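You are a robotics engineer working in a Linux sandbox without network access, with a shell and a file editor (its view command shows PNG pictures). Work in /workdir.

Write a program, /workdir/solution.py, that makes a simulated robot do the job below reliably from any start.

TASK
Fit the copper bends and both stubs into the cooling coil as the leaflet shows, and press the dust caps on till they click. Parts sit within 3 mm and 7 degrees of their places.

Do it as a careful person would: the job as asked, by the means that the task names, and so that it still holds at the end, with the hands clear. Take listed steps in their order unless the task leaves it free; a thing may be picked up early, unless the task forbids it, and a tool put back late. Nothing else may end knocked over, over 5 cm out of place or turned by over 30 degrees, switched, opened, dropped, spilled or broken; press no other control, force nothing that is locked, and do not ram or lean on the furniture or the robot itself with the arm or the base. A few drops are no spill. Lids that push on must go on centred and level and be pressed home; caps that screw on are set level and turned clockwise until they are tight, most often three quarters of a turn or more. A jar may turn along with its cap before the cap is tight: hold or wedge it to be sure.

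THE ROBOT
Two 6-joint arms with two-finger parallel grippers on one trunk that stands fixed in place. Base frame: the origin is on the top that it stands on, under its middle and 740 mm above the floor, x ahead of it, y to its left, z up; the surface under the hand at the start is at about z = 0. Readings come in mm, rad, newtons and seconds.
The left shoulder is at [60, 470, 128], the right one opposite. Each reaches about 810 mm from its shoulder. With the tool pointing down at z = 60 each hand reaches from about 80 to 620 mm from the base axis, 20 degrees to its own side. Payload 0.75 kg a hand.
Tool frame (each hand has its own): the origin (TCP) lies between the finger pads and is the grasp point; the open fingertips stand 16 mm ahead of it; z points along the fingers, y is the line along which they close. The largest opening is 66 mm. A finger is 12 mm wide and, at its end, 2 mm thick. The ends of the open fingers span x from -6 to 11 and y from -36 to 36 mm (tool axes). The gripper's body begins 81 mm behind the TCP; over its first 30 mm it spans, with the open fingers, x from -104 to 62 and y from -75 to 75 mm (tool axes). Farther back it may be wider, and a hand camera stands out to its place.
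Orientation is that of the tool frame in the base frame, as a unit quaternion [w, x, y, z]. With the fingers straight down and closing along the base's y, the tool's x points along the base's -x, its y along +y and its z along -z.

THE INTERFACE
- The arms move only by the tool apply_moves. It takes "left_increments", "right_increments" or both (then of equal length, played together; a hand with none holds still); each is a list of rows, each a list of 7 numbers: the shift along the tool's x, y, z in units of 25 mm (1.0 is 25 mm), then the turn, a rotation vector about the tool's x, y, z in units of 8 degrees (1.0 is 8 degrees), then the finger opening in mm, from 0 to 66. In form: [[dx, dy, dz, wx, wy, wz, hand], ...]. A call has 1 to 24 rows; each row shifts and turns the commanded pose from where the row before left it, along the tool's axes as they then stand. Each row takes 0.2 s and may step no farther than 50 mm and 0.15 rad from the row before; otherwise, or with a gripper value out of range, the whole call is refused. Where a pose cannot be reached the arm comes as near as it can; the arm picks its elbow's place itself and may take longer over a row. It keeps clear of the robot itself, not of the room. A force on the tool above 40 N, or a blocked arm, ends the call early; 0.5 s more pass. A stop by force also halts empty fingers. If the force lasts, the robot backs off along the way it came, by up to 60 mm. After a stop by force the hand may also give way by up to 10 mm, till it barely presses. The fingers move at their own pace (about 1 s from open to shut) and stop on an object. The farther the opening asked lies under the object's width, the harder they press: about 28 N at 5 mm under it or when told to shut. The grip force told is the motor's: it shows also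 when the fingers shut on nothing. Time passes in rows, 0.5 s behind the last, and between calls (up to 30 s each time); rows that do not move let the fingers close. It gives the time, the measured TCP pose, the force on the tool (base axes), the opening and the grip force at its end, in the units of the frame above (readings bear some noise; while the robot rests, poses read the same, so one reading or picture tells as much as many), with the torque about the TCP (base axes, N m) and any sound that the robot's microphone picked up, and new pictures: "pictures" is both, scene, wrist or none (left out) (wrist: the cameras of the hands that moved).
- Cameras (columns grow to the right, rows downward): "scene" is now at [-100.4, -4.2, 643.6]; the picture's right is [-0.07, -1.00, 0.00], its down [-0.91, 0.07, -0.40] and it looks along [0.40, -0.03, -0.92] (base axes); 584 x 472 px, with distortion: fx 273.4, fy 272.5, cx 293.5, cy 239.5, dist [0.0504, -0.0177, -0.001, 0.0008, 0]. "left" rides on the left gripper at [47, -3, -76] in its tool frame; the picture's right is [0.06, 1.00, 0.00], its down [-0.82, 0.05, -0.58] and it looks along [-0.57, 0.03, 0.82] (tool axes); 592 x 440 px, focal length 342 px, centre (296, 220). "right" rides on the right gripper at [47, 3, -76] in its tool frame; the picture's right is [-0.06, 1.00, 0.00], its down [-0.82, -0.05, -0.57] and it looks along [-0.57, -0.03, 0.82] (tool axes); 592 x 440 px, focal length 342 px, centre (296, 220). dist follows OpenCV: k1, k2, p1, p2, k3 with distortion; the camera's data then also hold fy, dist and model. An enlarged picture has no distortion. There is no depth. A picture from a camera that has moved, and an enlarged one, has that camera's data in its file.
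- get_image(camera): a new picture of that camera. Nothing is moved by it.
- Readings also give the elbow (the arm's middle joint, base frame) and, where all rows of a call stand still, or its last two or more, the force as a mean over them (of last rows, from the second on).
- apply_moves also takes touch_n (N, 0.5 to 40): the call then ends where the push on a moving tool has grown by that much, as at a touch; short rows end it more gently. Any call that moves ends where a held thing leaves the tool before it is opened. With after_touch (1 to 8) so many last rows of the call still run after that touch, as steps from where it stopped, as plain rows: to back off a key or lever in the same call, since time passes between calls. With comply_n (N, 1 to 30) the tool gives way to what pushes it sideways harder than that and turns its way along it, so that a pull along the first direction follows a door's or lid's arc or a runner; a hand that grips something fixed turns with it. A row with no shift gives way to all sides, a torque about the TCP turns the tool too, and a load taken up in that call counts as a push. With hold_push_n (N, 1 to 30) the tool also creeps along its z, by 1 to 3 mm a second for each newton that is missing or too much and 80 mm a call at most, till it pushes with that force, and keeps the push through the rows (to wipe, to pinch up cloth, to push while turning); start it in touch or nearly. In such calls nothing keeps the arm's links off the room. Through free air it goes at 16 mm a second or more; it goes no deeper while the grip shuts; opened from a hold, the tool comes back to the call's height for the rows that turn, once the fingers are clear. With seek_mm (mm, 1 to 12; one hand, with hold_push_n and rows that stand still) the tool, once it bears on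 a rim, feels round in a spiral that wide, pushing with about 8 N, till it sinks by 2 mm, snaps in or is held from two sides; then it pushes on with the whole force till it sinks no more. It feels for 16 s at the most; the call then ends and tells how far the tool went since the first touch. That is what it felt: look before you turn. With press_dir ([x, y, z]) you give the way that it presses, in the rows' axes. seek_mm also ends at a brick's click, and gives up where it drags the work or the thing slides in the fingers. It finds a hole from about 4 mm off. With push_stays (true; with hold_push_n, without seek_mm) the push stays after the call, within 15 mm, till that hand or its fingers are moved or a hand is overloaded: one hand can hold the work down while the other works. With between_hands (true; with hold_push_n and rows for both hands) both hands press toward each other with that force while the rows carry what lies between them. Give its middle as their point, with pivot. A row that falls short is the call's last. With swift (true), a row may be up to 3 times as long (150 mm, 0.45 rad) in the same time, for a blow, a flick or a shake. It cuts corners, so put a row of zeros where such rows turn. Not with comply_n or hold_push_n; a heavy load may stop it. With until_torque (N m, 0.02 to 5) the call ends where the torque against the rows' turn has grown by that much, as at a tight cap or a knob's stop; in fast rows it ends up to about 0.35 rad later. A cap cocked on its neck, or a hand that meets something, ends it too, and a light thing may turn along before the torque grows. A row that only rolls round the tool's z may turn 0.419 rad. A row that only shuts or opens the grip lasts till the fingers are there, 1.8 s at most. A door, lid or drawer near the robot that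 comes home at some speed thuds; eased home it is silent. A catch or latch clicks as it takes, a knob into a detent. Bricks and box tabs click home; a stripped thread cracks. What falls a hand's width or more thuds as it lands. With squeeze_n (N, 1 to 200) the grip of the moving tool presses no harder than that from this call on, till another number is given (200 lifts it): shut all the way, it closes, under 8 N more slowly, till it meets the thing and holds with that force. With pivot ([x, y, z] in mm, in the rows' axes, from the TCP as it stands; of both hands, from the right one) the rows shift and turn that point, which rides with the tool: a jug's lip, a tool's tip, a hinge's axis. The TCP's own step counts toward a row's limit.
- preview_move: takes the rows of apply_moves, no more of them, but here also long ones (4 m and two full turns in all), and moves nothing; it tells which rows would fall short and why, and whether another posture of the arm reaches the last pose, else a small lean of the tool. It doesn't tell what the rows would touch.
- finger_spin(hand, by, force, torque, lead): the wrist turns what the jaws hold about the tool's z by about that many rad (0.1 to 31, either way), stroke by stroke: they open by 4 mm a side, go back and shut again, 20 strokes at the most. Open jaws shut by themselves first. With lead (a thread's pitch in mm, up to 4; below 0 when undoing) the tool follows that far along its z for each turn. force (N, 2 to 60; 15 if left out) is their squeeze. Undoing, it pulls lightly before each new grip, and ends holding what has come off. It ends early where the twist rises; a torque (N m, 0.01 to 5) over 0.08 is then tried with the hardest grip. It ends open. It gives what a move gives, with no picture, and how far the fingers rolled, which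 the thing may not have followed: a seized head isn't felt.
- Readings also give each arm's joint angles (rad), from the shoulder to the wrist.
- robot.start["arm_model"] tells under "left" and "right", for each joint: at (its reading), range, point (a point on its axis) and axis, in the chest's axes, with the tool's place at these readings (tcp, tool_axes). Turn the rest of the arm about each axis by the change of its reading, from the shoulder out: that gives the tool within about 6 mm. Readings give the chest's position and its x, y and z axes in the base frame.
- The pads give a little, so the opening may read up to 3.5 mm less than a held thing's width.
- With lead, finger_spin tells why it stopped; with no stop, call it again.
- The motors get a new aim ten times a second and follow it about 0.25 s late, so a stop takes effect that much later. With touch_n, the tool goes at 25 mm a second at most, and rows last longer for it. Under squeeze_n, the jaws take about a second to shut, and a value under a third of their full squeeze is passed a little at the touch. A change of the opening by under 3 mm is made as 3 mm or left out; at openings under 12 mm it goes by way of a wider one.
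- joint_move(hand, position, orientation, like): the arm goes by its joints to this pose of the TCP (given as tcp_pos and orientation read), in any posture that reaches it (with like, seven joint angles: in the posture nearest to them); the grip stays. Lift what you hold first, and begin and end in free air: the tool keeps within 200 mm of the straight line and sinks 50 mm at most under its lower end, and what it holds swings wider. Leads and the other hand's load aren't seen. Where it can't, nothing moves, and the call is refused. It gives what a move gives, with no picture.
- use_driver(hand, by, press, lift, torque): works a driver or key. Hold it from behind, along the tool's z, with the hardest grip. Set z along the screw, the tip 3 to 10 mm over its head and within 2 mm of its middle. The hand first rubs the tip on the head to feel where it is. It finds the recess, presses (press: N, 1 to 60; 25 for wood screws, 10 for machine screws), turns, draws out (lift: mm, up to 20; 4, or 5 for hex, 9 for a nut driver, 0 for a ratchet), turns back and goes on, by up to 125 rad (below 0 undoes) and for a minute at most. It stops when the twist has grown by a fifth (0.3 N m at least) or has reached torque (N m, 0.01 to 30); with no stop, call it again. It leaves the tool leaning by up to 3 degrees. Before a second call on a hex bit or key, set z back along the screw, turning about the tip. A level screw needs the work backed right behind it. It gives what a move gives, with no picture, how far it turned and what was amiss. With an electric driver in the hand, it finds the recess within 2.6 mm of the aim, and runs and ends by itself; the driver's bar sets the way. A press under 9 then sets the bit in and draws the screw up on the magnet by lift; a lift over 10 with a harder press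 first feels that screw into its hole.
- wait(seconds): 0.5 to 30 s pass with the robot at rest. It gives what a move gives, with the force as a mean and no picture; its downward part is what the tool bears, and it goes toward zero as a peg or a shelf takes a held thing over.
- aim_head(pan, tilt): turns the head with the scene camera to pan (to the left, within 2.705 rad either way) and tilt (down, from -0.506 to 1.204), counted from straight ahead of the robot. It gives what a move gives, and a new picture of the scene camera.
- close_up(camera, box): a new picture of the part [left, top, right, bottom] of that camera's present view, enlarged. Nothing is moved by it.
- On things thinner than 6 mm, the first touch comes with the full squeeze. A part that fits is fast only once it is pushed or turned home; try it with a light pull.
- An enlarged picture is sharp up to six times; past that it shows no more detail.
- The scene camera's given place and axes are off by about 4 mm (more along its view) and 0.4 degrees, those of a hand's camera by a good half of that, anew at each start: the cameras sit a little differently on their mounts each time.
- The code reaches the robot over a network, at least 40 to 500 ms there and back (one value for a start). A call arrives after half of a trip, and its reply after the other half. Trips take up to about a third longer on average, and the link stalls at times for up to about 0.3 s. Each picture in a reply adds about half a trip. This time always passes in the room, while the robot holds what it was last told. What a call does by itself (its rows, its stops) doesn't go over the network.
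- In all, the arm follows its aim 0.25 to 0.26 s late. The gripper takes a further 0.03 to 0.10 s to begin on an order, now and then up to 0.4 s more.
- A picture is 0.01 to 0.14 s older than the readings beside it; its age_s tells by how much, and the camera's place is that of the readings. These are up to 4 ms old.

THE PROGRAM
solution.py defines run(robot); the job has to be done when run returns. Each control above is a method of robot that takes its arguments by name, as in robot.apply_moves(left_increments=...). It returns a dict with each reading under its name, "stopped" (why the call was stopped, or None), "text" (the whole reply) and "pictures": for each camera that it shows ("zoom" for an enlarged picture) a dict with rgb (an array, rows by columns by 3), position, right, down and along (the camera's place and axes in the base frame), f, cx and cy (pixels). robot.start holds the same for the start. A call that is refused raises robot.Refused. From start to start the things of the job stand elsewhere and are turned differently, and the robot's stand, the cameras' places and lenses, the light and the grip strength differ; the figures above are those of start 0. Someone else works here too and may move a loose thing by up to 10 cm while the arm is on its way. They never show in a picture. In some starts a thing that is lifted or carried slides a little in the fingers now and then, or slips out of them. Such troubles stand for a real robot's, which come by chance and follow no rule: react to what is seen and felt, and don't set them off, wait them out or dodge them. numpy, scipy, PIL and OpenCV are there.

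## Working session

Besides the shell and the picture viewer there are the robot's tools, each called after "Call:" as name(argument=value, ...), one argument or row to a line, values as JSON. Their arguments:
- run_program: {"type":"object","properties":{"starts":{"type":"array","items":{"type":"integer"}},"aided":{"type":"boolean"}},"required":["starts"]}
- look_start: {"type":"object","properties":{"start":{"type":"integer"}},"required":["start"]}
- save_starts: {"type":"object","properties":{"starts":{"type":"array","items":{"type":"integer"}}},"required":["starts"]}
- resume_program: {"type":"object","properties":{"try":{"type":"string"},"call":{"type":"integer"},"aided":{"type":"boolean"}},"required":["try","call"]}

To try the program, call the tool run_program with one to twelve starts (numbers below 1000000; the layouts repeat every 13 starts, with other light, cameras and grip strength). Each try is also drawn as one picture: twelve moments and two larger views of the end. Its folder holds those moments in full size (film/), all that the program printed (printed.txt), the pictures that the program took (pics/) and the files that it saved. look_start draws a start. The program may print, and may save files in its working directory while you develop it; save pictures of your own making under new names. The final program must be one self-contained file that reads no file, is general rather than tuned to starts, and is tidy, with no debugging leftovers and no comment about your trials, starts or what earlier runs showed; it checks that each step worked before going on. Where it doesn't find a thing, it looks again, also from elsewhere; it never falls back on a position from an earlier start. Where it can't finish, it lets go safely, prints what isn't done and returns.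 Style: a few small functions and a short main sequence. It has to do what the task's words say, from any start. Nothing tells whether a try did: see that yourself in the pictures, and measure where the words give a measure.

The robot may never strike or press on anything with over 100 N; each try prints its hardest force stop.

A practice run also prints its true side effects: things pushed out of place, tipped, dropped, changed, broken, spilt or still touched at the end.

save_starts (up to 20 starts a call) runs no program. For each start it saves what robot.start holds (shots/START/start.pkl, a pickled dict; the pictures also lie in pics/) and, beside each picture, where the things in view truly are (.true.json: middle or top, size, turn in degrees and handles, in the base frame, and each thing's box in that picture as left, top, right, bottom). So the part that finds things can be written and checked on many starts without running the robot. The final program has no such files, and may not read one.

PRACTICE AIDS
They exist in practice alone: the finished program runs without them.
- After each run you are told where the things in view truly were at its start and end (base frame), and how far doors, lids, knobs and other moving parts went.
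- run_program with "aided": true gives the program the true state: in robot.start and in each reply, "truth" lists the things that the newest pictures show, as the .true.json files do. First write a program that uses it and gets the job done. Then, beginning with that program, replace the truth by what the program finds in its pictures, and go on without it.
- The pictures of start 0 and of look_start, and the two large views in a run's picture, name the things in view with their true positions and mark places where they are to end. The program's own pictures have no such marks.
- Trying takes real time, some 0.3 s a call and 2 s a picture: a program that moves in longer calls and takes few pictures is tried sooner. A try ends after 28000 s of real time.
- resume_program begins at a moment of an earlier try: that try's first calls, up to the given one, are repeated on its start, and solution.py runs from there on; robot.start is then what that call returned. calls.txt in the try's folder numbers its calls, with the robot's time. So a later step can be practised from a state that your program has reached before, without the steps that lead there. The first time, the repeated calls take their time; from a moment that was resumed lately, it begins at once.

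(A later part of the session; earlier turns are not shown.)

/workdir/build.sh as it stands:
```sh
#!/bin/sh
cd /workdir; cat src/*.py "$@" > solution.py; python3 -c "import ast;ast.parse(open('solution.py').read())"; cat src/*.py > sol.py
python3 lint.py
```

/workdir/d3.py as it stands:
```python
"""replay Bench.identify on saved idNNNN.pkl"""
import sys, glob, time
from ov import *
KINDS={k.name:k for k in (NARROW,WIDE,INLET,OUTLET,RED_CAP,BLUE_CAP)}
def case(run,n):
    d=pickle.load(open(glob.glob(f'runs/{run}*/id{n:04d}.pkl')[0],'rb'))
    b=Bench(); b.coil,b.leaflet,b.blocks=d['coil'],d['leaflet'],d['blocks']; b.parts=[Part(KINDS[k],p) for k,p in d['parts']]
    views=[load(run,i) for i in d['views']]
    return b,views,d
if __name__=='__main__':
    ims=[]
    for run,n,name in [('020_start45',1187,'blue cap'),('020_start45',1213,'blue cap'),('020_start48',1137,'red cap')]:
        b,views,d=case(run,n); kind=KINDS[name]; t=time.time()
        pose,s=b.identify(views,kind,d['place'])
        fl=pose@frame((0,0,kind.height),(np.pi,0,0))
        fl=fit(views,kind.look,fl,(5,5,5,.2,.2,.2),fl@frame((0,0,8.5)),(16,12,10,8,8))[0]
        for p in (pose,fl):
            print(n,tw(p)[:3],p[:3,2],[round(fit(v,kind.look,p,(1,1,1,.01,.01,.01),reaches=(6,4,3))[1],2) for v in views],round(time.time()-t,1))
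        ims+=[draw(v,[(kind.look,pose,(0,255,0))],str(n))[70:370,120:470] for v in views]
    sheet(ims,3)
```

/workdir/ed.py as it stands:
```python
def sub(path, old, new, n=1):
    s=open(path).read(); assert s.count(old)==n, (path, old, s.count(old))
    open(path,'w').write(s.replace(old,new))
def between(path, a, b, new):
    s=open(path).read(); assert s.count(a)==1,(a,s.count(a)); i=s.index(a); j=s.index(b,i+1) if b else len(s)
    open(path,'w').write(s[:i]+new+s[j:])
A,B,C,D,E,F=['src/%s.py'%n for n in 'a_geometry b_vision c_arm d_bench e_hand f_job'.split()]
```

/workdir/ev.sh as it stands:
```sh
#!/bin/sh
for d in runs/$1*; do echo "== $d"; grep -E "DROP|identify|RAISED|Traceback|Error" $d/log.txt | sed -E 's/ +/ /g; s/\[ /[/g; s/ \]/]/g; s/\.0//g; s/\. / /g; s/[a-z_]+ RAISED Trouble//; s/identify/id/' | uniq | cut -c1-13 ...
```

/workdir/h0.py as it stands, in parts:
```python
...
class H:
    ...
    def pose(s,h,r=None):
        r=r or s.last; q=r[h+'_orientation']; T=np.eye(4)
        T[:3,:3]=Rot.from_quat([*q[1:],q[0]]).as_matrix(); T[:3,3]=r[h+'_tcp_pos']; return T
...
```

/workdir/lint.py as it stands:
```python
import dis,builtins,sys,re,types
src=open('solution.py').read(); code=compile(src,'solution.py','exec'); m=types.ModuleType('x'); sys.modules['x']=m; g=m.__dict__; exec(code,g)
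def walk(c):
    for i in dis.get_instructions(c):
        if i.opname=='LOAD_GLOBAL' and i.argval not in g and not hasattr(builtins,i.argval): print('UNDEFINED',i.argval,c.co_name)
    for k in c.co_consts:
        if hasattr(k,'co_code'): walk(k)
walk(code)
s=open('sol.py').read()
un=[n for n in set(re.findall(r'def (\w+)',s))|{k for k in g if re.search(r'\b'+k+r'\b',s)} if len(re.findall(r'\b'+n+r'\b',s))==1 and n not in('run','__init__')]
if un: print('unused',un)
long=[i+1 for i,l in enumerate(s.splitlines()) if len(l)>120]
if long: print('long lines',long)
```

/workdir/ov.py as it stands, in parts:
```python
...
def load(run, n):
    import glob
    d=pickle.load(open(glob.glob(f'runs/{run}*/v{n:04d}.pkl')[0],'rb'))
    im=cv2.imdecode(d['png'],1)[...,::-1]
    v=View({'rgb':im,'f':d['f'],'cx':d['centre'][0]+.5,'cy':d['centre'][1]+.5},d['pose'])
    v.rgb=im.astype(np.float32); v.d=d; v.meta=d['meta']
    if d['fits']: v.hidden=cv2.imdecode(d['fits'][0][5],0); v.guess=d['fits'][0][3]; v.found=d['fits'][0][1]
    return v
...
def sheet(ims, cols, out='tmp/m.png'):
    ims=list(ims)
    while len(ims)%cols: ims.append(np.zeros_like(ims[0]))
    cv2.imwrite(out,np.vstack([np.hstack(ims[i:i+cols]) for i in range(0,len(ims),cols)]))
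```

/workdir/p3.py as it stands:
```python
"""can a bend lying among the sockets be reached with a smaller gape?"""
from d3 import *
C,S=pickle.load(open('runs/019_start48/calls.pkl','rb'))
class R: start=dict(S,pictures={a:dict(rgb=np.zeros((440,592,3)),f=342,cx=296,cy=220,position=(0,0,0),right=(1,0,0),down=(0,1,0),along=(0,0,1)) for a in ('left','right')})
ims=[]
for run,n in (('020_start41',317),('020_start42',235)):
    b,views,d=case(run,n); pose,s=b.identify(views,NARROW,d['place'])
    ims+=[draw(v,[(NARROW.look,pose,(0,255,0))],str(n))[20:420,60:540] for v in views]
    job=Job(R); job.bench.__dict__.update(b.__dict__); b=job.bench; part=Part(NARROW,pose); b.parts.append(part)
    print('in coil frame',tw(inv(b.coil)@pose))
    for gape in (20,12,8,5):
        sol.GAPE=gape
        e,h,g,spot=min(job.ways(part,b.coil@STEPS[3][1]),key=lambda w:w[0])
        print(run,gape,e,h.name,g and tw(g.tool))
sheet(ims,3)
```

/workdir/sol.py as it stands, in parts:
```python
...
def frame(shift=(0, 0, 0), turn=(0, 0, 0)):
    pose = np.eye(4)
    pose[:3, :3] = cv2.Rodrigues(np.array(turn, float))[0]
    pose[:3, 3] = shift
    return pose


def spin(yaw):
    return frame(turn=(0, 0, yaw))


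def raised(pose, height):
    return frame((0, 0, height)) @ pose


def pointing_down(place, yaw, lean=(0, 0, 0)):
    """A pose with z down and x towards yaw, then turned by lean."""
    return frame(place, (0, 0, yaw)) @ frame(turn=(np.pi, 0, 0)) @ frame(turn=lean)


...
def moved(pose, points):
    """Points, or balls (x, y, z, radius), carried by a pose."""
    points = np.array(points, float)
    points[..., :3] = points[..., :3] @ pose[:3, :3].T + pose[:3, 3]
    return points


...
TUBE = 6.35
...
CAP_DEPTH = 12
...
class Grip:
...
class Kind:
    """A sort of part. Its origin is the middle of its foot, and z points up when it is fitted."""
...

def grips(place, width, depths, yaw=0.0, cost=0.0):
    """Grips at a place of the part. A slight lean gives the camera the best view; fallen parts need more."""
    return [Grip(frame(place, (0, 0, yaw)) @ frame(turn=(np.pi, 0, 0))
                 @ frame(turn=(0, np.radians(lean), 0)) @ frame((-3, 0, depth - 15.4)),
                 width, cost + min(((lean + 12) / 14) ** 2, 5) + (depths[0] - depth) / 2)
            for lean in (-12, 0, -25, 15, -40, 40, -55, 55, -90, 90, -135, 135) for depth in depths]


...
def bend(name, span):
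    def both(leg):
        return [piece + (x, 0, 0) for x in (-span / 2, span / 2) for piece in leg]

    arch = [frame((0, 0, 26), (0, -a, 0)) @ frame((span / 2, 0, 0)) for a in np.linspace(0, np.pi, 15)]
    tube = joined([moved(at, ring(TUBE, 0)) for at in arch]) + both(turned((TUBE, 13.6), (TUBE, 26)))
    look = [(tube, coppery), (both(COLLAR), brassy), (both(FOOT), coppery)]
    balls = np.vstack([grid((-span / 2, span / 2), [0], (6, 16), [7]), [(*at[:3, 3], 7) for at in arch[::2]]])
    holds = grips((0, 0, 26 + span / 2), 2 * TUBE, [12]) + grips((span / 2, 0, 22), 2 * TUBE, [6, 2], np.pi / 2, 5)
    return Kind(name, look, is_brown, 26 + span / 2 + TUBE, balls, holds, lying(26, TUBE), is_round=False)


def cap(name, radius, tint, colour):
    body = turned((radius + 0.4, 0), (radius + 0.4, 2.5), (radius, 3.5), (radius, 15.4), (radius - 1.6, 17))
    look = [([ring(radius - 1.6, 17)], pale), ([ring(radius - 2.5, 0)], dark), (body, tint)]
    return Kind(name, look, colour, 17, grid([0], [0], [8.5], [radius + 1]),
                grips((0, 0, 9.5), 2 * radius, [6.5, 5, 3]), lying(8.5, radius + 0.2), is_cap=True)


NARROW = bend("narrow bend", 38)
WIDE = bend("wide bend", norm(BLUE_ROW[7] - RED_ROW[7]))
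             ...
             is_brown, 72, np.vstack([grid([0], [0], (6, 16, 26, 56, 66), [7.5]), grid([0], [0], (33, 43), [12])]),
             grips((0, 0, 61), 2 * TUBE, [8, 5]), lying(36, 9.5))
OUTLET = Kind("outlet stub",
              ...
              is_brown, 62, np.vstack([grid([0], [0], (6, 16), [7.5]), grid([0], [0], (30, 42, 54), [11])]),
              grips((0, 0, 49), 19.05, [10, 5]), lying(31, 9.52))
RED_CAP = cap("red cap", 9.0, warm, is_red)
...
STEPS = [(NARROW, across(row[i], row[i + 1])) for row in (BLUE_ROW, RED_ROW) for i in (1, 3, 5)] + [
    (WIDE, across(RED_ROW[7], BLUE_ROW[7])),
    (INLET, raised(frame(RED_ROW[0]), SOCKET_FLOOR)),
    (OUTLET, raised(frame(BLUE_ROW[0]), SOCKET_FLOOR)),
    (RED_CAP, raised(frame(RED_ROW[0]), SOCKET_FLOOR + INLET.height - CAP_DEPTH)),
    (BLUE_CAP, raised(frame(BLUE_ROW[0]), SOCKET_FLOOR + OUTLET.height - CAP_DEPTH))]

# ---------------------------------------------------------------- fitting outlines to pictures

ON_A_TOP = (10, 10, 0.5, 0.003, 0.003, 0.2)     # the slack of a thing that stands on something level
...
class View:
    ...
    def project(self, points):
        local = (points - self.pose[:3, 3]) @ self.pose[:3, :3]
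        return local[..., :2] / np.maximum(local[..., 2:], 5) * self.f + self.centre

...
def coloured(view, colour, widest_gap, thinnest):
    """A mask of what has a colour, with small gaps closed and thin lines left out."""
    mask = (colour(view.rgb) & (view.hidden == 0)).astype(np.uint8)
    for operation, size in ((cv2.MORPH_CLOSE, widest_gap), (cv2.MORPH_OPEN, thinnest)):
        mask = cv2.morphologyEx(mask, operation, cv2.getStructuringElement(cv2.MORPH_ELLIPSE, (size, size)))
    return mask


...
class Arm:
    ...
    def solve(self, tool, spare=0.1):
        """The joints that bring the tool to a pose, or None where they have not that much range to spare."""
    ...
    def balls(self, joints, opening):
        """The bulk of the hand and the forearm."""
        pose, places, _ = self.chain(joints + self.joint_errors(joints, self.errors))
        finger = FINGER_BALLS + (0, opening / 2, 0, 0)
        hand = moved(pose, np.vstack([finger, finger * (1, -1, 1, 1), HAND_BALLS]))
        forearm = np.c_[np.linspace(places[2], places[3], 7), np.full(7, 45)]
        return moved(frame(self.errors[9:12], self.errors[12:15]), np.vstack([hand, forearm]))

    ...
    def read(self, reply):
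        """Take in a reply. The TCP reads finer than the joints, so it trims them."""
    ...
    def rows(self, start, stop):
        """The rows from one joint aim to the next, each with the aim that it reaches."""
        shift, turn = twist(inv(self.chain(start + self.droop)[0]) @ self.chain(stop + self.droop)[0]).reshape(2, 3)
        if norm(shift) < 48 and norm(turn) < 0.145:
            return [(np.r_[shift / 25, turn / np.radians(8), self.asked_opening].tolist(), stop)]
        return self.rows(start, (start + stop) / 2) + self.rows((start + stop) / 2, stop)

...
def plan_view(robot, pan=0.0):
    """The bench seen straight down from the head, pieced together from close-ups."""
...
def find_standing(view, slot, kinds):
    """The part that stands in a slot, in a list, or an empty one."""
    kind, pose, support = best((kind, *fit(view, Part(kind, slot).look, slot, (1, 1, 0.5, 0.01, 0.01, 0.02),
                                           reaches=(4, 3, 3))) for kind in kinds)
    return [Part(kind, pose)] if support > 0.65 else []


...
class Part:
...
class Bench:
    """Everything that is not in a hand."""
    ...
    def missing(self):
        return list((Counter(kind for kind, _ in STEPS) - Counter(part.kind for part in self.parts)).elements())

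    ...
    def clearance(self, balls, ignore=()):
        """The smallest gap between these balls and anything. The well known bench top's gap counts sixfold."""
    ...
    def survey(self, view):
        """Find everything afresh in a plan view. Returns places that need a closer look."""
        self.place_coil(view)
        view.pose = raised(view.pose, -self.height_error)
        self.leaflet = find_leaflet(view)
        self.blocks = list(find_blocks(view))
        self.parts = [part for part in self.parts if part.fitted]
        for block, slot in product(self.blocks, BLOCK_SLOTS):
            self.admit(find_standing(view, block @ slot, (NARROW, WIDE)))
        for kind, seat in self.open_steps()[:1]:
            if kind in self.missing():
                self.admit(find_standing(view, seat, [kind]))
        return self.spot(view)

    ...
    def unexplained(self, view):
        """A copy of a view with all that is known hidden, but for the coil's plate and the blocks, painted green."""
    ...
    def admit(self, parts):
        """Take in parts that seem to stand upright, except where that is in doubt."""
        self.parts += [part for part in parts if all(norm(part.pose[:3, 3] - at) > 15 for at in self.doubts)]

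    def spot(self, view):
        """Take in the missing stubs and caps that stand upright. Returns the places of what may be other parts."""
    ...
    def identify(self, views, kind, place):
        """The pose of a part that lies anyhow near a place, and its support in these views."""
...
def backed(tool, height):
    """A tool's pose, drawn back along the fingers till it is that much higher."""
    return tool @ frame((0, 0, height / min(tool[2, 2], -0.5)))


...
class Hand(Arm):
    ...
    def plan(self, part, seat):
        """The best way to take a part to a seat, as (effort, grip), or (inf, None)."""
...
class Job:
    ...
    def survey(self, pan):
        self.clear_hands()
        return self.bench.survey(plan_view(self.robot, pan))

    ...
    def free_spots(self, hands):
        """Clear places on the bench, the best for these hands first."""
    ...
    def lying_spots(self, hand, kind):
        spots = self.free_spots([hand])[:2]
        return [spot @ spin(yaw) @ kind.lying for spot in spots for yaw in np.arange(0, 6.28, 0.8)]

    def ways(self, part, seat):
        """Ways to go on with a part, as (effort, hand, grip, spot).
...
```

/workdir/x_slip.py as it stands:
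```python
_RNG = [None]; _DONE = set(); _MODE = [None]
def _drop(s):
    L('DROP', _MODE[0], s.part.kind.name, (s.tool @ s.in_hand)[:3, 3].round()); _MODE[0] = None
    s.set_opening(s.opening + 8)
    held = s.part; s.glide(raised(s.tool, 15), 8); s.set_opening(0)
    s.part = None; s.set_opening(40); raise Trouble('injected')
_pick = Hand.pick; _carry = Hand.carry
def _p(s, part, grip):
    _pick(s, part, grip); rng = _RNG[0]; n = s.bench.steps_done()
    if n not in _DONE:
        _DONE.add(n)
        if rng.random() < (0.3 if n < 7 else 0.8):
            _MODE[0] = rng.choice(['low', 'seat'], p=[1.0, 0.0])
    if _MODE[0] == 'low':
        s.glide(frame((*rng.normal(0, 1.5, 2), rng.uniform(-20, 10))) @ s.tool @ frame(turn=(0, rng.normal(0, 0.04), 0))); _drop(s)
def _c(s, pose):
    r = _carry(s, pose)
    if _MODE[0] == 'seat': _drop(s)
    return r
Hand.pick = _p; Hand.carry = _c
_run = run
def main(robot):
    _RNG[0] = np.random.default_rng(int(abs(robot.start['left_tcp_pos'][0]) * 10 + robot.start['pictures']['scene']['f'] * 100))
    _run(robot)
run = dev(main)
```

```bash
cd /workdir && ./build.sh; ./ev.sh 024 40 | uniq | cut -c1-130 | grep -v '^ '
```

```text
== runs/024_start40
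[92] DROP low narrow bend [32 -288 37.]
[95] ('the narrow bend has slipped out of the fingers')
[129] id narrow bend [131 -224 26.] 00 [128 -243 51.] tilt 169 ('narrow coil', [118, -246, 35], 0)
[157] id narrow bend [565 -388 10.] 07 [591 -397 -19.] tilt 172 ('narrow coil', [118, -246, 35], 0)
[170] id narrow bend [568 -207 10.] 08 [588 -225 19.] tilt 6 ('red dust ca', [337, -4, 9], 0)
[187] id narrow bend [568 382 10.] 07 [591 376 -10.] tilt 173 ('inlet stub', [304, 310, 36], 0)
[256] DROP low narrow bend [168 256 54.]
[259] ('the narrow bend has slipped out of the fingers')
[282] id narrow bend [208 266 10.] 0.73 [203 259 19.] tilt 127 ('narrow coil', [207, 259, 18], 128)
[296] id narrow bend [-36 -420 30.] 08 [-55 -418 104.] tilt 140 ('narrow coil', [-8, -303, 35], 0)
[320] id narrow bend [132 -224 26.] 00 [118 -243 25.] tilt 148 ('narrow coil', [119, -247, 35], 0)
[348] id narrow bend [566 -389 10.] 0.13 [592 -401 4.] tilt 8 ('narrow coil', [119, -247, 35], 0)
[361] id narrow bend [569 -206 10.] 09 [589 -224 11.] tilt 72 ('red dust ca', [337, -4, 9], 0)
[377] id narrow bend [566 380 10.] 04 [587 363 -21.] tilt 178 ('inlet stub', [304, 310, 36], 0)
[452] DROP low narrow bend [119 -251 40.]
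[455] ('the narrow bend has slipped out of the fingers')
[478] id narrow bend [125 -258 26.] 0.97 [121 -254 45.] tilt 0 ('narrow coil', [124, -253, 46], 0)
[489] id narrow bend [208 267 10.] 0.73 [203 259 18.] tilt 126 ('narrow coil', [208, 259, 17], 127)
[503] id narrow bend [-34 -428 30.] 0.31 [-46 -420 31.] tilt 75 ('narrow coil', [-8, -304, 35], 0)
[526] id narrow bend [131 -225 26.] 02 [120 -252 31.] tilt 162 ('narrow coil', [124, -253, 46], 0)
[554] id narrow bend [564 -395 10.] 05 [597 -398 -13.] tilt 58 ('narrow coil', [124, -253, 46], 0)
[568] id narrow bend [140 -263 34.] 03 [122 -255 26.] tilt 175 ('narrow coil', [124, -253, 46], 0)
[578] id narrow bend [568 -209 10.] 09 [590 -230 6.] tilt 167 ('red dust ca', [337, -4, 9], 0)
[596] id narrow bend [176 279 26.] 04 [199 259 10.] tilt 100 ('narrow coil', [208, 259, 17], 127)
[607] id narrow bend [565 387 10.] 06 [596 371 -11.] tilt 168 ('inlet stub', [304, 310, 36], 0)
[748] ('the narrow bend is askew in the fingers')
[781] id narrow bend [416 308 10.] 0.98 [405 302 26.] tilt 0 ('narrow coil', [409, 302, 27], 0)
[792] id narrow bend [-40 -430 30.] 0.30 [-47 -418 31.] tilt 16 ('narrow coil', [36, -293, 46], 0)
[816] id narrow bend [130 -228 26.] 00 [138 -231 52.] tilt 164 ('drilled kit', [55, -278, 10], 0)
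[845] id narrow bend [565 -391 10.] 08 [591 -398 -19.] tilt 173 ('narrow coil', [249, -110, 139], 0)
[858] id narrow bend [568 -208 10.] 08 [586 -231 18.] tilt 68 ('red dust ca', [337, -4, 9], 0)
[876] id narrow bend [176 279 26.] 0.17 [172 261 -1.] tilt 175 ('drilled kit', [106, 262, 10], 0)
[887] id narrow bend [564 391 10.] 06 [593 372 -1.] tilt 90 ('narrow coil', [409, 302, 27], 0)
[970] id narrow bend [129 -226 26.] 00 [160 -214 15.] tilt 164 ('drilled kit', [55, -278, 10], 0)
[998] id narrow bend [568 -386 10.] 05 [597 -390 -14.] tilt 82 ('narrow coil', [249, -110, 139], 0)
[1011] id narrow bend [569 -207 10.] 08 [585 -238 21.] tilt 6 ('red dust ca', [337, -4, 9], 0)
[1028] id narrow bend [567 380 10.] 0.10 [594 363 -10.] tilt 174 ('inlet stub', [304, 310, 36], 0)
[1040] id narrow bend [175 279 26.] 0.18 [175 258 -2.] tilt 169 ('drilled kit', [106, 262, 10], 0)
== runs/024_start43
[349] DROP low wide bend [283 -219 52.]
[352] ('the wide bend has slipped out of the fingers')
[374] id wide bend [177 -162 10.] 0.74 [182 -163 7.] tilt 91 ('wide coil b', [180, -160, 6], 90)
[374] id blue cap [177 -162 10.] 00 [182 -127 6.] tilt 151 ('wide coil b', [180, -160, 6], 90)
[401] id wide bend [177 -162 10.] 0.77 [182 -163 8.] tilt 90 ('wide coil b', [180, -160, 6], 90)
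[401] id blue cap [177 -162 10.] 00 [195 -141 40.] tilt 151 ('wide coil b', [180, -160, 6], 90)
[428] id wide bend [177 -162 10.] 0.70 [182 -163 8.] tilt 90 ('wide coil b', [180, -160, 6], 90)
[428] id blue cap [177 -162 10.] 00 [185 -140 31.] tilt 152 ('wide coil b', [180, -160, 6], 90)
[455] id wide bend [177 -162 10.] 0.70 [182 -163 7.] tilt 91 ('wide coil b', [180, -160, 6], 90)
[455] id blue cap [177 -162 10.] 00 [179 -135 25.] tilt 168 ('wide coil b', [180, -160, 6], 90)
[482] id wide bend [177 -162 10.] 0.71 [182 -163 8.] tilt 90 ('wide coil b', [180, -160, 6], 90)
[482] id blue cap [177 -162 10.] 00 [179 -135 24.] tilt 172 ('wide coil b', [180, -160, 6], 90)
[509] id wide bend [177 -162 10.] 0.72 [182 -163 8.] tilt 91 ('wide coil b', [180, -160, 6], 90)
[509] id blue cap [177 -162 10.] 00 [181 -138 32.] tilt 145 ('wide coil b', [180, -160, 6], 90)
[536] id wide bend [177 -162 10.] 0.68 [182 -163 8.] tilt 91 ('wide coil b', [180, -160, 6], 90)
[536] id blue cap [177 -162 10.] 00 [181 -138 31.] tilt 158 ('wide coil b', [180, -160, 6], 90)
[563] id wide bend [177 -162 10.] 0.75 [182 -163 8.] tilt 90 ('wide coil b', [180, -160, 6], 90)
[563] id blue cap [177 -162 10.] 00 [181 -123 4.] tilt 150 ('wide coil b', [180, -160, 6], 90)
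== runs/024_start46
[281] DROP low narrow bend [196 -193 48.]
[284] ('the narrow bend has slipped out of the fingers')
[308] id narrow bend [89 -308 10.] 0.83 [94 -312 7.] tilt 91 ('narrow coil', [93, -315, 6], 90)
[343] ('the narrow bend is not as it was seen')
[366] id narrow bend [359 -297 10.] 0.80 [360 -298 8.] tilt 89 ('narrow coil', [356, -304, 6], 90)
[382] ('the narrow bend is askew in the fingers')
[414] id narrow bend [360 -304 10.] 0.99 [355 -297 26.] tilt 0 ('narrow coil', [351, -302, 27], 0)
[501] DROP low inlet stub [404 127 43.]
[504] ('the inlet stub has slipped out of the fingers')
[525] id inlet stub [408 105 10.] 0.76 [406 105 11.] tilt 89 ('inlet stub', [406, 100, 11], 90)
[624] DROP low outlet stub [347 -103 42.]
[627] ('the outlet stub has slipped out of the fingers')
== runs/024_start47
[90] DROP low narrow bend [365 376 28.]
[93] ('the narrow bend has slipped out of the fingers')
[227] DROP low narrow bend [412 378 29.]
[230] ('the narrow bend has slipped out of the fingers')
[407] DROP low inlet stub [324 -102 23.]
[410] ('the inlet stub has slipped out of the fingers')
[512] DROP low outlet stub [80 -63 32.]
[515] ('the outlet stub has slipped out of the fingers')
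[599] DROP low red cap [360 -31 34.]
[602] ('the red cap has slipped out of the fingers')
[622] ('the red cap is not as it was seen')
[648] id red cap [356 -19 10.] 0.71 [357 -19 10.] tilt 87 ('red dust ca', [357, -26, 9], 92)
[654] ('the red cap is not as it was seen')
[671] ('the red cap is not as it was seen')
[697] id red cap [356 -19 10.] 0.84 [357 -18 9.] tilt 94 ('red dust ca', [357, -26, 9], 92)
[796] DROP low blue cap [229 -295 32.]
[799] ('the blue cap has slipped out of the fingers')
```

```bash
cd /workdir
ls runs/024_start40/pics | sed -n 1,400p | grep -E '^(09[0-9]|10[0-9])' | tr '\n' ' '; grep "spot coil" runs/024_start40/log.txt | sed -n 3,16p | sed -E 's/(\[[0-9]+\]).*missing/\1/' | cut -c1-170
cat > hv.py <<'EOF'
"""rebuild a head plan view from a run's pics"""
import glob
from ov import *
def head(run, n):
    d=glob.glob(f'runs/{run}*')[0]; C,S=pickle.load(open(d+'/calls.pkl','rb'))
    k=max(i for i,c in enumerate(C[:n]) if c[0]=='aim_head')
    class R:
        i=k-1
        def f(s,**kw):
            s.i+=1; r=C[s.i][2]; cam=list(r['pictures'])[0]
            return {'pictures':{cam:dict(r['pictures'][cam],rgb=cv2.imread(glob.glob(d+'/pics/%03d_*.[pj][np]g'%(s.i+1))[0])[...,::-1])}}
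        aim_head=close_up=f
    return plan_view(R())
EOF
```

```text
090_zoom.json 090_zoom.png 095_zoom.json 095_zoom.png 099_zoom.json 099_zoom.png 1000_zoom.json 1000_zoom.png 1001_zoom.json 1001_zoom.png 1002_zoom.json 1002_zoom.png 1003_zoom.json 1003_zoom.png 1004_zoom.json 1004_zoom.png 1005_zoom.json 1005_zoom.png 1006_zoom.json 1006_zoom.png 1007_zoom.json 1007_zoom.png 1011_right.json 1011_right.png 1016_left.json 1016_left.png 1020_right.json 1020_right.png 1024_zoom.json 1024_zoom.png 1027_zoom.json 1027_zoom.png 1030_zoom.json 1030_zoom.png 1034_right.json 1034_right.png 1037_right.json 1037_right.png 1041_left.json 1041_left.png 1044_left.json 1044_left.png 1048_right.json 1048_right.png 1052_zoom.json 1052_zoom.png 1056_zoom.json 1056_zoom.png 1059_zoom.json 1059_zoom.png 1063_right.json 1063_right.png 1066_zoom.json 1066_zoom.png 1069_zoom.json 1069_zoom.png 1072_zoom.json 1072_zoom.png 1076_left.json 1076_left.png 1079_left.json 1079_left.png 1082_zoom.json 1082_zoom.png 1085_zoom.json 1085_zoom.png 1089_zoom.json 1089_zoom.png 1095_zoom.json 1095_zoom.png 1098_zoom.json 1098_zoom.png 109_zoom.json 109_zoom.png [107] ['narrow bend'] leads [[-31.0, -438.0, 30.0]]
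[111] ['narrow bend'] leads [[572.0, 50.0, 10.0]]
[116] ['narrow bend'] leads [[577.0, 156.0, 10.0]]
[120] ['narrow bend'] leads [[131.0, -224.0, 26.0]]
[133] ['narrow bend'] leads []
[136] ['narrow bend'] leads []
[140] ['narrow bend'] leads []
[143] ['narrow bend'] leads []
[147] ['narrow bend'] leads [[565.0, -388.0, 10.0]]
[161] ['narrow bend'] leads [[568.0, -207.0, 10.0]]
[174] ['narrow bend'] leads []
[177] ['narrow bend'] leads [[568.0, 382.0, 10.0]]
[191] ['narrow bend'] leads []
[194] ['narrow bend'] leads []
```

```bash
cd /workdir && ls runs/024_start40/pics | grep -E '^(09[0-9]|10[0-9])_.*png' | tr '\n' ' '; ls runs/024_start40/pics | grep -c scene; cat > hv.py <<'EOF'
"""rebuild a head plan view from a run's pics"""
import glob,json
from ov import *
def head(run, which):
    """which-th survey of the run"""
    d=glob.glob(f'runs/{run}*')[0]; fs=sorted(glob.glob(d+'/pics/*.png'),key=lambda f:int(f.split('/')[-1].split('_')[0]))
    C,S=pickle.load(open(d+'/calls.pkl','rb'))
    k=[i for i,c in enumerate(C) if c[0]=='aim_head'][which]; j=[i for i,f in enumerate(fs) if 'scene' in f and '/000' not in f][which]
    class R:
        i=-1
        def f(s,**kw):
            s.i+=1; r=C[k+s.i][2]; cam=list(r['pictures'])[0]
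            return {'pictures':{cam:dict(r['pictures'][cam],rgb=cv2.imread(fs[j+s.i])[...,::-1])}}
        aim_head=close_up=f
    return plan_view(R())
if __name__=='__main__':
    ims=[]
    for w in (2,7):
        v=head('024_start40',w); b=Bench(); print(np.round(b.survey(v)),len(b.blocks),len(b.missing()))
        u=b.unexplained(v); m=coloured(u,is_brown,5,3); c=v.project(np.array([36,-293,30.])).astype(int)
        for im in (v.rgb,u.rgb*(u.hidden==0)[...,None],np.dstack([m*255]*3)):
            ims.append(cv2.resize(np.uint8(im.clip(0,255))[c[1]-130:c[1]+130,c[0]-130:c[0]+130,::-1],None,fx=1.5,fy=1.5))
    sheet(ims,3)
EOF
python3 hv.py
```

```text
090_zoom.png 095_zoom.png 099_zoom.png 109_zoom.png 30
[[ -31. -438.   30.]] 2 1
[[ 349.  -44.   10.]
 [ 349. -141.   10.]
 [ 273.   -4.  106.]
 [ 231.  -17.  106.]
 [ 230.   67.  106.]] 2 6
```

View /workdir/tmp/m.png

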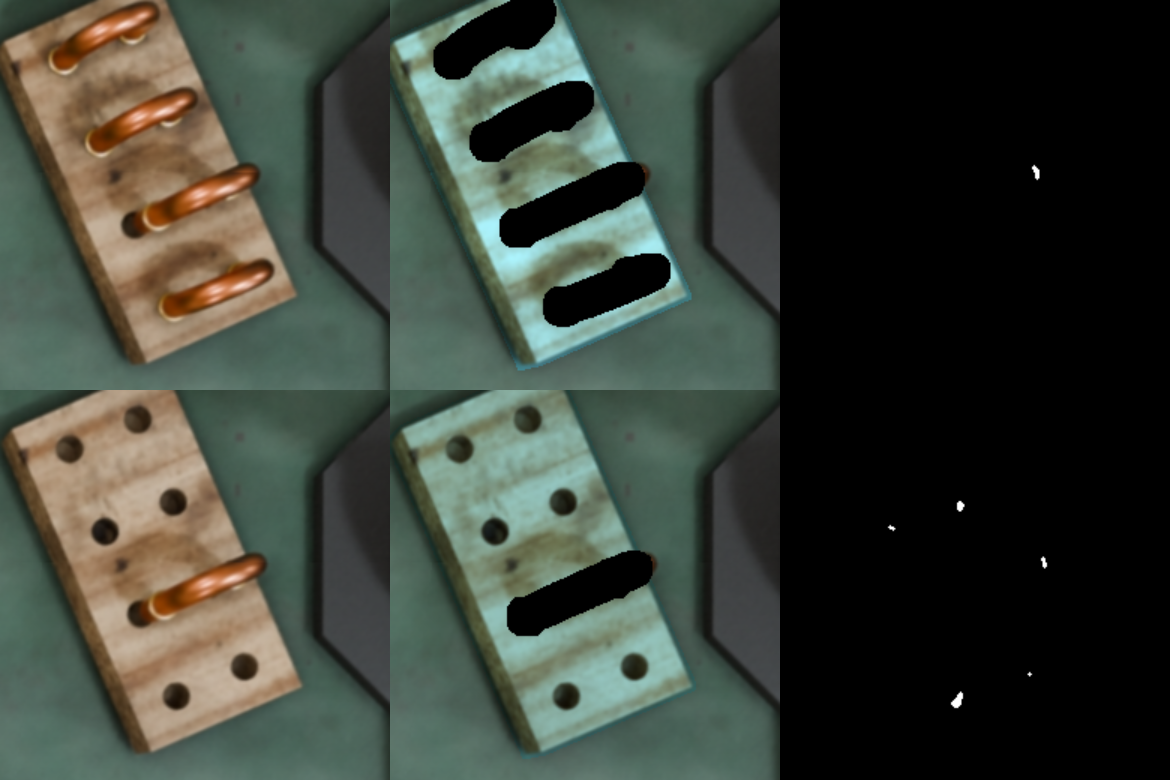

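```bash
cd /workdir && export OMP_NUM_THREADS=1 OPENBLAS_NUM_THREADS=1; python3 - <<'EOF'
from ed import *
sub(D,'''            self.admit(find_standing(view, block @ slot, (NARROW, WIDE)))
''','''            self.admit(find_standing(view, block @ slot, (NARROW, WIDE)))
        seen_too_often = Counter(part.kind for part in self.parts) - KIT
        self.parts = [part for part in self.parts if part.fitted or part.kind not in seen_too_often]
''')
sub(D,"list((Counter(kind for kind, _ in STEPS) - Counter(","list((KIT - Counter(")
sub(A,'''OUTLET.height - CAP_DEPTH))]
''','''OUTLET.height - CAP_DEPTH))]
KIT = Counter(kind for kind, _ in STEPS)

''')
between(A,"def grips(","                 width, cost + min",'''def grips(place, width, depths, cost=0.0):
    """Grips across y at a place of the part. A slight lean gives the camera the best view; fallen parts need more."""
    return [Grip(place @ pointing_down((0, 0, 0), 0, (0, np.radians(lean), 0)) @ frame((-3, 0, depth - 15.4)),
''')
between(A,"    holds = grips(","    return Kind(name, look, is_brown",'''    holds = grips(frame(arch[7][:3, 3]), 2 * TUBE, [12])
    for place, cost in ((frame((span / 2, 0, 22)), 5), (arch[4], 7), (arch[7], 7)):
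        holds += grips(place @ spin(np.pi / 2), 2 * TUBE, [6, 2], cost)
''')
sub(A,"grips((0, 0, 9.5),","grips(frame((0, 0, 9.5)),")
sub(A,"grips((0, 0, 61),","grips(frame((0, 0, 61)),")
sub(A,"grips((0, 0, 49),","grips(frame((0, 0, 49)),")
s=open('p3.py').read()
s=s.replace("(('020_start41',317),('020_start42',235)):","(('024_start43',374),('020_start42',235)):\n    NARROW=WIDE if n==374 else sol.NARROW").replace("(20,12,8,5)","(20,10)").replace("g and tw(g.tool))","g and tw(g.tool),spot is not None and spot[:3,3],round(time.process_time()))")
open('p3.py','w').write(s)
EOF
./build.sh; python3 p3.py; python3 hv.py | head -4
```

```text
in coil frame [ 239.1   -70.01    7.96    9.81 -124.19 -121.28]
024_start43 20 inf left None False 10
024_start43 10 inf left None False 15
in coil frame [ 97.2   36.97 107.49  88.58  15.17  15.33]
020_start42 20 inf left None False 24
020_start42 10 inf left None False 27
[[  86.  266.   26.]
 [  36. -296.   26.]
 [  36. -296.   26.]
 [  86.  266.   26.]
```

```bash
cd /workdir && export OMP_NUM_THREADS=1 OPENBLAS_NUM_THREADS=1
cat > p5.py <<'EOF'
from d3 import *
from bd import R
for run,n,kind in (('024_start43',374,WIDE),('020_start42',235,NARROW)):
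    b,views,d=case(run,n); pose,s=b.identify(views,kind,d['place'])
    job=Job(R); job.bench.__dict__.update(b.__dict__); b=job.bench; part=Part(kind,pose); b.parts.append(part)
    print(run,pose[:3,3],'z axis',pose[:3,2]); rows=[]
    for h in job.hands:
        for i,g in enumerate(kind.grips):
            for t in kind.spins:
                tool=pose@t@g.tool
                if -tool[2,2]<np.cos(1): continue
                qs=[h.solve(p,.12) for p in (tool,raised(tool,40),backed(tool,40))]
                if any(q is None for q in qs): continue
                rows.append((round(min(b.clearance(h.balls(q,32.7),[part]) for q in qs),1),round(min(b.clearance(h.balls(q,22),[part]) for q in qs),1),h.name,i,int(np.degrees(np.arccos(-tool[2,2]))),round(moved(tool,(3,0,15.4))[2],1)))
    print(len(rows),[tuple(map(str,r)) for r in sorted(rows,reverse=True)[:8]])
    h=job.hands[1]; print([round(h.plan(part,s)[0]) if h.plan(part,s)[1] else '-' for s in job.lying_spots(h,kind)],[round(min(99,h.plan(Part(kind,s),frame(s[:3,3]*(1,1,0)))[0])) for s in job.lying_spots(h,kind)])
EOF
python3 p5.py
```

```text
024_start43 [ 154.07 -167.47    7.96] z axis [ 0.99  0.15 -0.02]
48 [('5.5', '5.5', 'right', '73', '34', '5.1'), ('3.9', '8.6', 'right', '33', '43', '5.9'), ('2.3', '2.3', 'right', '49', '35', '5.2'), ('-0.9', '3.3', 'right', '31', '1', '5.5'), ('-2.7', '2.6', 'right', '30', '1', '1.5'), ('-3.1', '2.1', 'right', '35', '43', '6.0'), ('-3.7', '-3.1', 'right', '34', '43', '3.2'), ('-4.5', '-4.5', 'right', '79', '1', '4.8')]
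[20, 20, '-', 23, '-', 23, '-', 25, 20, 20, 23, 23, 21, 23, 23, 25] [99, 99, 99, 99, 99, 99, 99, 99, 99, 99, 99, 99, 99, 99, 99, 99]
020_start42 [260.89 -28.12 107.49] z axis [-0.94 -0.33  0.01]
51 [('-7.1', '-4.5', 'right', '51', '34', '106.2'), ('-7.4', '-9.9', 'right', '49', '34', '106.2'), ('-7.4', '-9.9', 'left', '49', '34', '106.2'), ('-8.3', '-3.3', 'right', '53', '0', '105.8'), ('-8.5', '-11.9', 'right', '48', '34', '102.9'), ('-8.5', '-11.9', 'left', '48', '34', '102.9'), ('-8.7', '-5.7', 'right', '27', '34', '106.0'), ('-8.7', '-5.7', 'left', '27', '34', '106.0')]
['-', '-', '-', '-', '-', '-', '-', '-', '-', '-', '-', '-', '-', '-', '-', '-'] [99, 99, 99, 99, 99, 99, 99, 99, 99, 99, 99, 99, 99, 99, 99, 99]
```

```bash
cd /workdir && export OMP_NUM_THREADS=1 OPENBLAS_NUM_THREADS=1; cat > p6.py <<'EOF'
from d3 import *
from bd import R
kind=WIDE
b,views,d=case('024_start43',374)
job=Job(R); job.bench.__dict__.update(b.__dict__); b=job.bench; h=job.hands[1]
for s in job.free_spots([h]):
    t=time.time()
    print(s[:2,3],[[round(min(99,h.plan(Part(kind,s@spin(y)@kind.lying),s@spin(u))[0])) for y in (0,1.6,3.2,4.8)] for u in (0,.8,1.57,2.4)],round(time.time()-t,1))
EOF
python3 p6.py
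```

```text
[  80. -120.] [[99, 99, 99, 99], [99, 99, 99, 18], [99, 99, 99, 99], [99, 99, 99, 17]] 1.2
[  60. -180.] [[99, 99, 99, 99], [99, 18, 99, 17], [99, 18, 99, 17], [99, 17, 99, 17]] 1.2
[ 120. -160.] [[99, 99, 99, 99], [99, 99, 29, 21], [99, 99, 26, 19], [99, 99, 23, 17]] 1.2
[ 360. -300.] [[17, 99, 99, 99], [17, 99, 99, 99], [20, 99, 99, 99], [18, 99, 99, 99]] 1.3
[ 420. -300.] [[17, 17, 99, 99], [17, 17, 99, 99], [20, 99, 99, 99], [17, 17, 99, 99]] 1.3
[ 200. -160.] [[26, 99, 99, 99], [28, 99, 99, 99], [99, 99, 99, 99], [22, 99, 99, 99]] 1.3
```

```bash
cd /workdir && export OMP_NUM_THREADS=1 OPENBLAS_NUM_THREADS=1; python3 - <<'EOF'
from ed import *
between(F,"    def lying_spots(","    def ways(","")
between(F,"            for hand in self.hands:\n                for spot in self.lying_spots","        return ways",'''            for hand, quarters in product(self.hands, range(4)):
                for upright in self.free_spots([hand]):
                    spot = upright @ spin(quarters * np.pi / 2) @ part.kind.lying
                    effort, grip = hand.plan(part, spot)
                    if grip:
                        ways.append((effort + hand.plan(Part(part.kind, spot), upright)[0], hand, grip, spot))
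''')
EOF
./build.sh; python3 p3.py; timeout 500 python3 p2.py
```

```text
in coil frame [ 239.1   -70.01    7.96    9.81 -124.19 -121.28]
024_start43 20 36.85742841755129 right [-10.14   9.26  49.96  86.94  27.41  27.41] [ 394.   -300.      6.35] 14
024_start43 10 36.84646180842697 right [-10.14   9.26  49.96  86.94  27.41  27.41] [ 394.   -300.      6.35] 21
in coil frame [ 97.2   36.97 107.49  88.58  15.17  15.33]
020_start42 20 inf left None False 33
020_start42 10 inf left None False 38
narrow [420, 146, 6] 0 r e17 lean40->up; l e3 lean11->seat 2s
narrow [394, 119, 6] 0 l e34 lean90->lie; l e12 lean54->up; l e1 lean11->seat 7s
narrow [494, -251, 6] 0 r e30 lean90->lie; r e15 lean54->up; r e2 lean11->up; l e1 lean11->seat 8s
narrow [546, -250, 6] 0 r e15 lean54->up; r e2 lean11->up; l e1 lean11->seat 3s
narrow [149, -176, 6] 0 r e17 lean54->up; r e2 lean11->up; l e1 lean11->seat 3s
inlet  [420, 156, 9] 0 r e8 lean40->up; l e1 lean11->seat 8s
inlet  [384, 119, 9] 0 l e19 lean90->lie; l e8 lean40->up; l e1 lean11->seat 15s
inlet  [484, -251, 9] 0 r e19 lean90->lie; r e8 lean54->up; l e1 lean11->seat 16s
inlet  [556, -250, 9] 0 r e8 lean54->up; l e1 lean11->seat 7s
inlet  [149, -186, 9] 0 r e28 lean90->lie; r e8 lean54->up; l e1 lean11->seat 19s
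red ca [420, 128, 9] 0 r e9 lean40->up; l e2 lean11->seat 10s
red ca [412, 120, 9] 0 l e19 lean90->lie; l e9 lean40->up; l e2 lean11->seat 24s
red ca [512, -250, 9] 0 r e18 lean90->lie; r e9 lean40->up; l e2 lean11->seat 26s
red ca [528, -250, 9] 0 r e9 lean40->up; l e2 lean11->seat 11s
red ca [150, -158, 9] 0 r e18 lean90->lie; r e9 lean40->up; l e2 lean11->seat 29s
blue c [520, -250, 17] -1 r e22 lean135->lie; r e8 lean40->up; l e2 lean11->seat 23s
red ca [150, -150, 17] -1 r e29 lean135->lie; r e9 lean40->up; l e2 lean11->seat 28s
wide b [317, -177, 25] 0 r e18 lean54->up; r e1 lean11->seat 2s
narrow [343, -176, 19] 1 r e7 lean25->up; l e1 lean11->seat 2s
outlet [308, 238, 110] 0 NONE 7s
red ca [287, 232, 117] -1 NONE 10s
```

```bash
cd /workdir
rm -rf tmp/src_025; cp -r src tmp/src_025; ./build.sh dev.py x_slip.py
```

```text
(no output)
```

Call:
run_program(
  starts=[40,43],
  aided=true,
)

```text
start 40: the program ran to its end; ended at 3258 s after 1387 calls; force stops 0; side effects: none; picture: runs/025_start40/film.png
truly, at the start (base frame, mm): narrow coil bend middle [118.0, -246.0, 35.0], turned 114.0 degrees; narrow coil bend middle [76.0, -265.0, 35.0], turned 114.0 degrees; narrow coil bend middle [34.0, -284.0, 35.0], turned 114.0 degrees; narrow coil bend middle [-8.0, -302.0, 35.0], turned 114.0 degrees; narrow coil bend middle [175.0, 257.0, 35.0], turned 86.0 degrees; narrow coil bend middle [129.0, 260.0, 35.0], turned 86.0 degrees; wide coil bend middle [83.0, 264.0, 37.0], turned 86.0 degrees; inlet stub middle [304.0, 310.0, 36.0], turned -166.0 degrees; wide outlet stub middle [110.0, 158.0, 31.0], turned 101.0 degrees; red dust cap middle [337.0, -4.0, 9.0], turned 114.0 degrees; blue dust cap middle [220.0, 396.0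, 9.0], turned -59.0 degrees; drilled kitting block middle [106.0, 262.0, 10.0], turned 176.0 degrees; drilled kitting block middle [55.0, -274.0, 10.0], turned -156.0 degrees
truly, at the end (base frame, mm): narrow coil bend middle [205.0, -15.0, 139.0], turned 89.0 degrees; narrow coil bend middle [249.0, -33.0, 139.0], turned 90.0 degrees; narrow coil bend middle [205.0, -90.0, 139.0], turned 90.0 degrees; narrow coil bend middle [249.0, -109.0, 139.0], turned 90.0 degrees; narrow coil bend middle [147.0, 167.0, 8.0], turned -83.0 degrees; narrow coil bend middle [205.0, 62.0, 139.0], turned 90.0 degrees; wide coil bend middle [80.0, 263.0, 38.0], turned 86.0 degrees; inlet stub middle [304.0, 310.0, 36.0], turned -166.0 degrees; wide outlet stub middle [109.0, 157.0, 31.0], turned 94.0 degrees; blue dust cap middle [220.0, 396.0, 9.0], turned -59.0 degrees; drilled kitting block middle [107.0, 262.0, 10.0], turned 176.0 degrees; drilled kitting block middle [55.0, -274.0, 10.0], turned -156.0 degrees
Looking again, because the narrow bend has slipped out of the fingers.
Looking again, because the narrow bend has slipped out of the fingers.
Looking again, because the narrow bend has slipped out of the fingers.
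Looking again, because the narrow bend has slipped out of the fingers.
Looking again, because no narrow bend is found within reach.
Looking again, because no narrow bend is found within reach.
Looking again, because no narrow bend is found within reach.
Looking again, because no narrow bend is found within reach.
Looking again, because no narrow bend is found within reach.
Looking again, because no narrow bend is found within reach.
Looking again, because no narrow bend is found within reach.
Looking again, because no narrow bend is found within reach.
Not fitted: narrow bend, wide bend, inlet stub, outlet stub, red cap, blue cap

start 43: the program ran to its end; ended at 1096 s after 606 calls; force stops 1, the hardest at 40 N; side effects: none; picture: runs/025_start43/film.png
truly, at the start (base frame, mm): narrow coil bend middle [224.0, 385.0, 35.0], turned -110.0 degrees; narrow coil bend middle [267.0, 370.0, 35.0], turned -110.0 degrees; narrow coil bend middle [310.0, 354.0, 35.0], turned -110.0 degrees; narrow coil bend middle [354.0, 339.0, 35.0], turned -110.0 degrees; narrow coil bend middle [192.0, -246.0, 35.0], turned -74.0 degrees; narrow coil bend middle [236.0, -234.0, 35.0], turned -74.0 degrees; wide coil bend middle [280.0, -221.0, 37.0], turned -74.0 degrees; inlet stub middle [366.0, -236.0, 36.0], turned -20.0 degrees; wide outlet stub middle [386.0, -57.0, 31.0], turned 71.0 degrees; red dust cap middle [488.0, -190.0, 9.0], turned 129.0 degrees; blue dust cap middle [322.0, -42.0, 9.0], turned 168.0 degrees; finned cooling coil middle [223.0, 74.0, 62.0], turned -90.0 degrees; leaflet middle [537.0, 101.0, 133.0], turned -97.0 degrees; drilled kitting block middle [258.0, -228.0, 10.0], turned 16.0 degrees; drilled kitting block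 middle [289.0, 362.0, 10.0], turned -20.0 degrees
truly, at the end (base frame, mm): narrow coil bend middle [201.0, 159.0, 139.0], turned -90.0 degrees; narrow coil bend middle [245.0, 141.0, 139.0], turned -89.0 degrees; narrow coil bend middle [201.0, 83.0, 139.0], turned -90.0 degrees; narrow coil bend middle [245.0, 64.0, 139.0], turned -90.0 degrees; narrow coil bend middle [245.0, -11.0, 139.0], turned -90.0 degrees; narrow coil bend middle [201.0, 8.0, 139.0], turned -90.0 degrees; wide coil bend middle [236.0, -148.0, 6.0], turned 121.0 degrees; inlet stub middle [366.0, -236.0, 36.0], turned -20.0 degrees; wide outlet stub middle [386.0, -57.0, 31.0], turned 71.0 degrees; red dust cap middle [488.0, -190.0, 9.0], turned 129.0 degrees; blue dust cap middle [322.0, -42.0, 9.0], turned 168.0 degrees; drilled kitting block middle [289.0, 362.0, 10.0], turned -20.0 degrees; drilled kitting block middle [257.0, -229.0, 10.0], turned 16.0 degrees
Looking again, because the wide bend has slipped out of the fingers.
Looking again, because the fingers did not close on the wide bend.
Looking again, because the right arm was stopped: stopped in row 2 (right hand): the force on the tool passed its limit at 40 N (the readings are from after the stop); the commanded pose is now the measured one.
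Looking again, because the fingers did not close on the wide bend.
Looking again, because the fingers did not close on the wide bend.
Looking again, because no wide bend is found within reach.
Looking again, because no wide bend is found within reach.
Looking again, because no wide bend is found within reach.
Looking again, because no wide bend is found within reach.
Not fitted: wide bend, inlet stub, outlet stub, red cap, blue cap
```

```bash
cd /workdir && ./build.sh; ./ev.sh 025 40 | uniq | cut -c1-130 | grep -v '^ ' | grep -v slipped | grep -vE ' 0[0-9] \['
```

```text
== runs/025_start40
[97] DROP low narrow bend [33 -288 37.]
[123] id narrow bend [86 266 26.] 0.58 [78 258 35.] tilt 0 ('wide coil b', [83, 264, 37], 0)
[123] id wide bend [86 266 26.] 0.98 [80 263 35.] tilt 0 ('wide coil b', [83, 264, 37], 0)
[136] id narrow bend [37 -295 26.] 0.91 [34 -289 45.] tilt 0 ('narrow coil', [37, -289, 46], 0)
[185] DROP low narrow bend [113 -249 57.]
[210] id narrow bend [121 -256 26.] 0.95 [116 -254 45.] tilt 0 ('narrow coil', [120, -253, 46], 0)
[264] DROP low narrow bend [128 261 43.]
[290] id narrow bend [117 278 26.] 0.70 [106 262 27.] tilt 90 ('narrow coil', [108, 263, 25], 90)
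[462] DROP low narrow bend [172 252 45.]
[486] id narrow bend [138 167 10.] 0.63 [146 167 8.] tilt 94 ('narrow coil', [147, 167, 8], 94)
[486] id wide bend [138 167 10.] 0.37 [146 161 -13.] tilt 94 ('narrow coil', [147, 167, 8], 94)
[486] id outlet stub [138 167 10.] 0.20 [131 154 16.] tilt 70 ('narrow coil', [147, 167, 8], 94)
[498] id wide bend [82 265 26.] 0.98 [77 262 37.] tilt 9 ('wide coil b', [80, 263, 38], 10)
[498] id outlet stub [82 265 26.] 0.26 [75 260 44.] tilt 78 ('wide coil b', [80, 263, 38], 10)
[520] id outlet stub [138 167 10.] 0.87 [106 157 31.] tilt 0 ('wide outlet', [109, 157, 31], 0)
[556] id narrow bend [138 167 10.] 0.65 [146 167 8.] tilt 94 ('narrow coil', [147, 167, 8], 94)
[556] id wide bend [138 167 10.] 0.31 [148 168 1.] tilt 74 ('narrow coil', [147, 167, 8], 94)
[556] id outlet stub [138 167 10.] 0.22 [156 170 -35.] tilt 38 ('narrow coil', [147, 167, 8], 94)
[568] id wide bend [82 265 26.] 0.99 [77 262 36.] tilt 10 ('wide coil b', [80, 263, 38], 10)
[568] id outlet stub [82 265 26.] 0.25 [74 252 49.] tilt 29 ('wide coil b', [80, 263, 38], 10)
[590] id outlet stub [138 167 10.] 0.87 [106 156 31.] tilt 0 ('wide outlet', [109, 157, 31], 0)
[626] id narrow bend [138 167 10.] 0.59 [146 167 8.] tilt 95 ('narrow coil', [147, 167, 8], 94)
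[626] id wide bend [138 167 10.] 0.26 [148 167 3.] tilt 82 ('narrow coil', [147, 167, 8], 94)
[626] id outlet stub [138 167 10.] 0.90 [106 156 31.] tilt 0 ('wide outlet', [109, 157, 31], 0)
== runs/025_start43
[320] DROP low wide bend [283 -218 50.]
[345] id wide bend [217 -153 10.] 0.77 [221 -153 8.] tilt 91 ('wide coil b', [219, -151, 6], 90)
[363] ('the fingers did not close on the wide bend')
[385] id wide bend [223 -155 10.] 0.75 [227 -155 8.] tilt 89 ('wide coil b', [225, -152, 6], 90)
[408] ('the right arm was stopped: stopped in row 2 (right hand): the force on the tool passed its limit at 40 N (the readings are
[430] id wide bend [223 -155 10.] 0.70 [227 -155 8.] tilt 90 ('wide coil b', [225, -152, 6], 90)
[448] ('the fingers did not close on the wide bend')
[471] id wide bend [226 -154 10.] 0.67 [230 -155 7.] tilt 91 ('wide coil b', [228, -152, 6], 90)
[495] ('the fingers did not close on the wide bend')
[518] id wide bend [234 -151 10.] 0.69 [238 -151 8.] tilt 90 ('wide coil b', [236, -148, 6], 90)
[545] id wide bend [234 -150 10.] 0.70 [238 -151 8.] tilt 90 ('wide coil b', [236, -148, 6], 90)
[572] id wide bend [234 -151 10.] 0.70 [238 -151 8.] tilt 90 ('wide coil b', [236, -148, 6], 90)
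[599] id wide bend [234 -151 10.] 0.74 [238 -151 8.] tilt 90 ('wide coil b', [236, -148, 6], 90)
```

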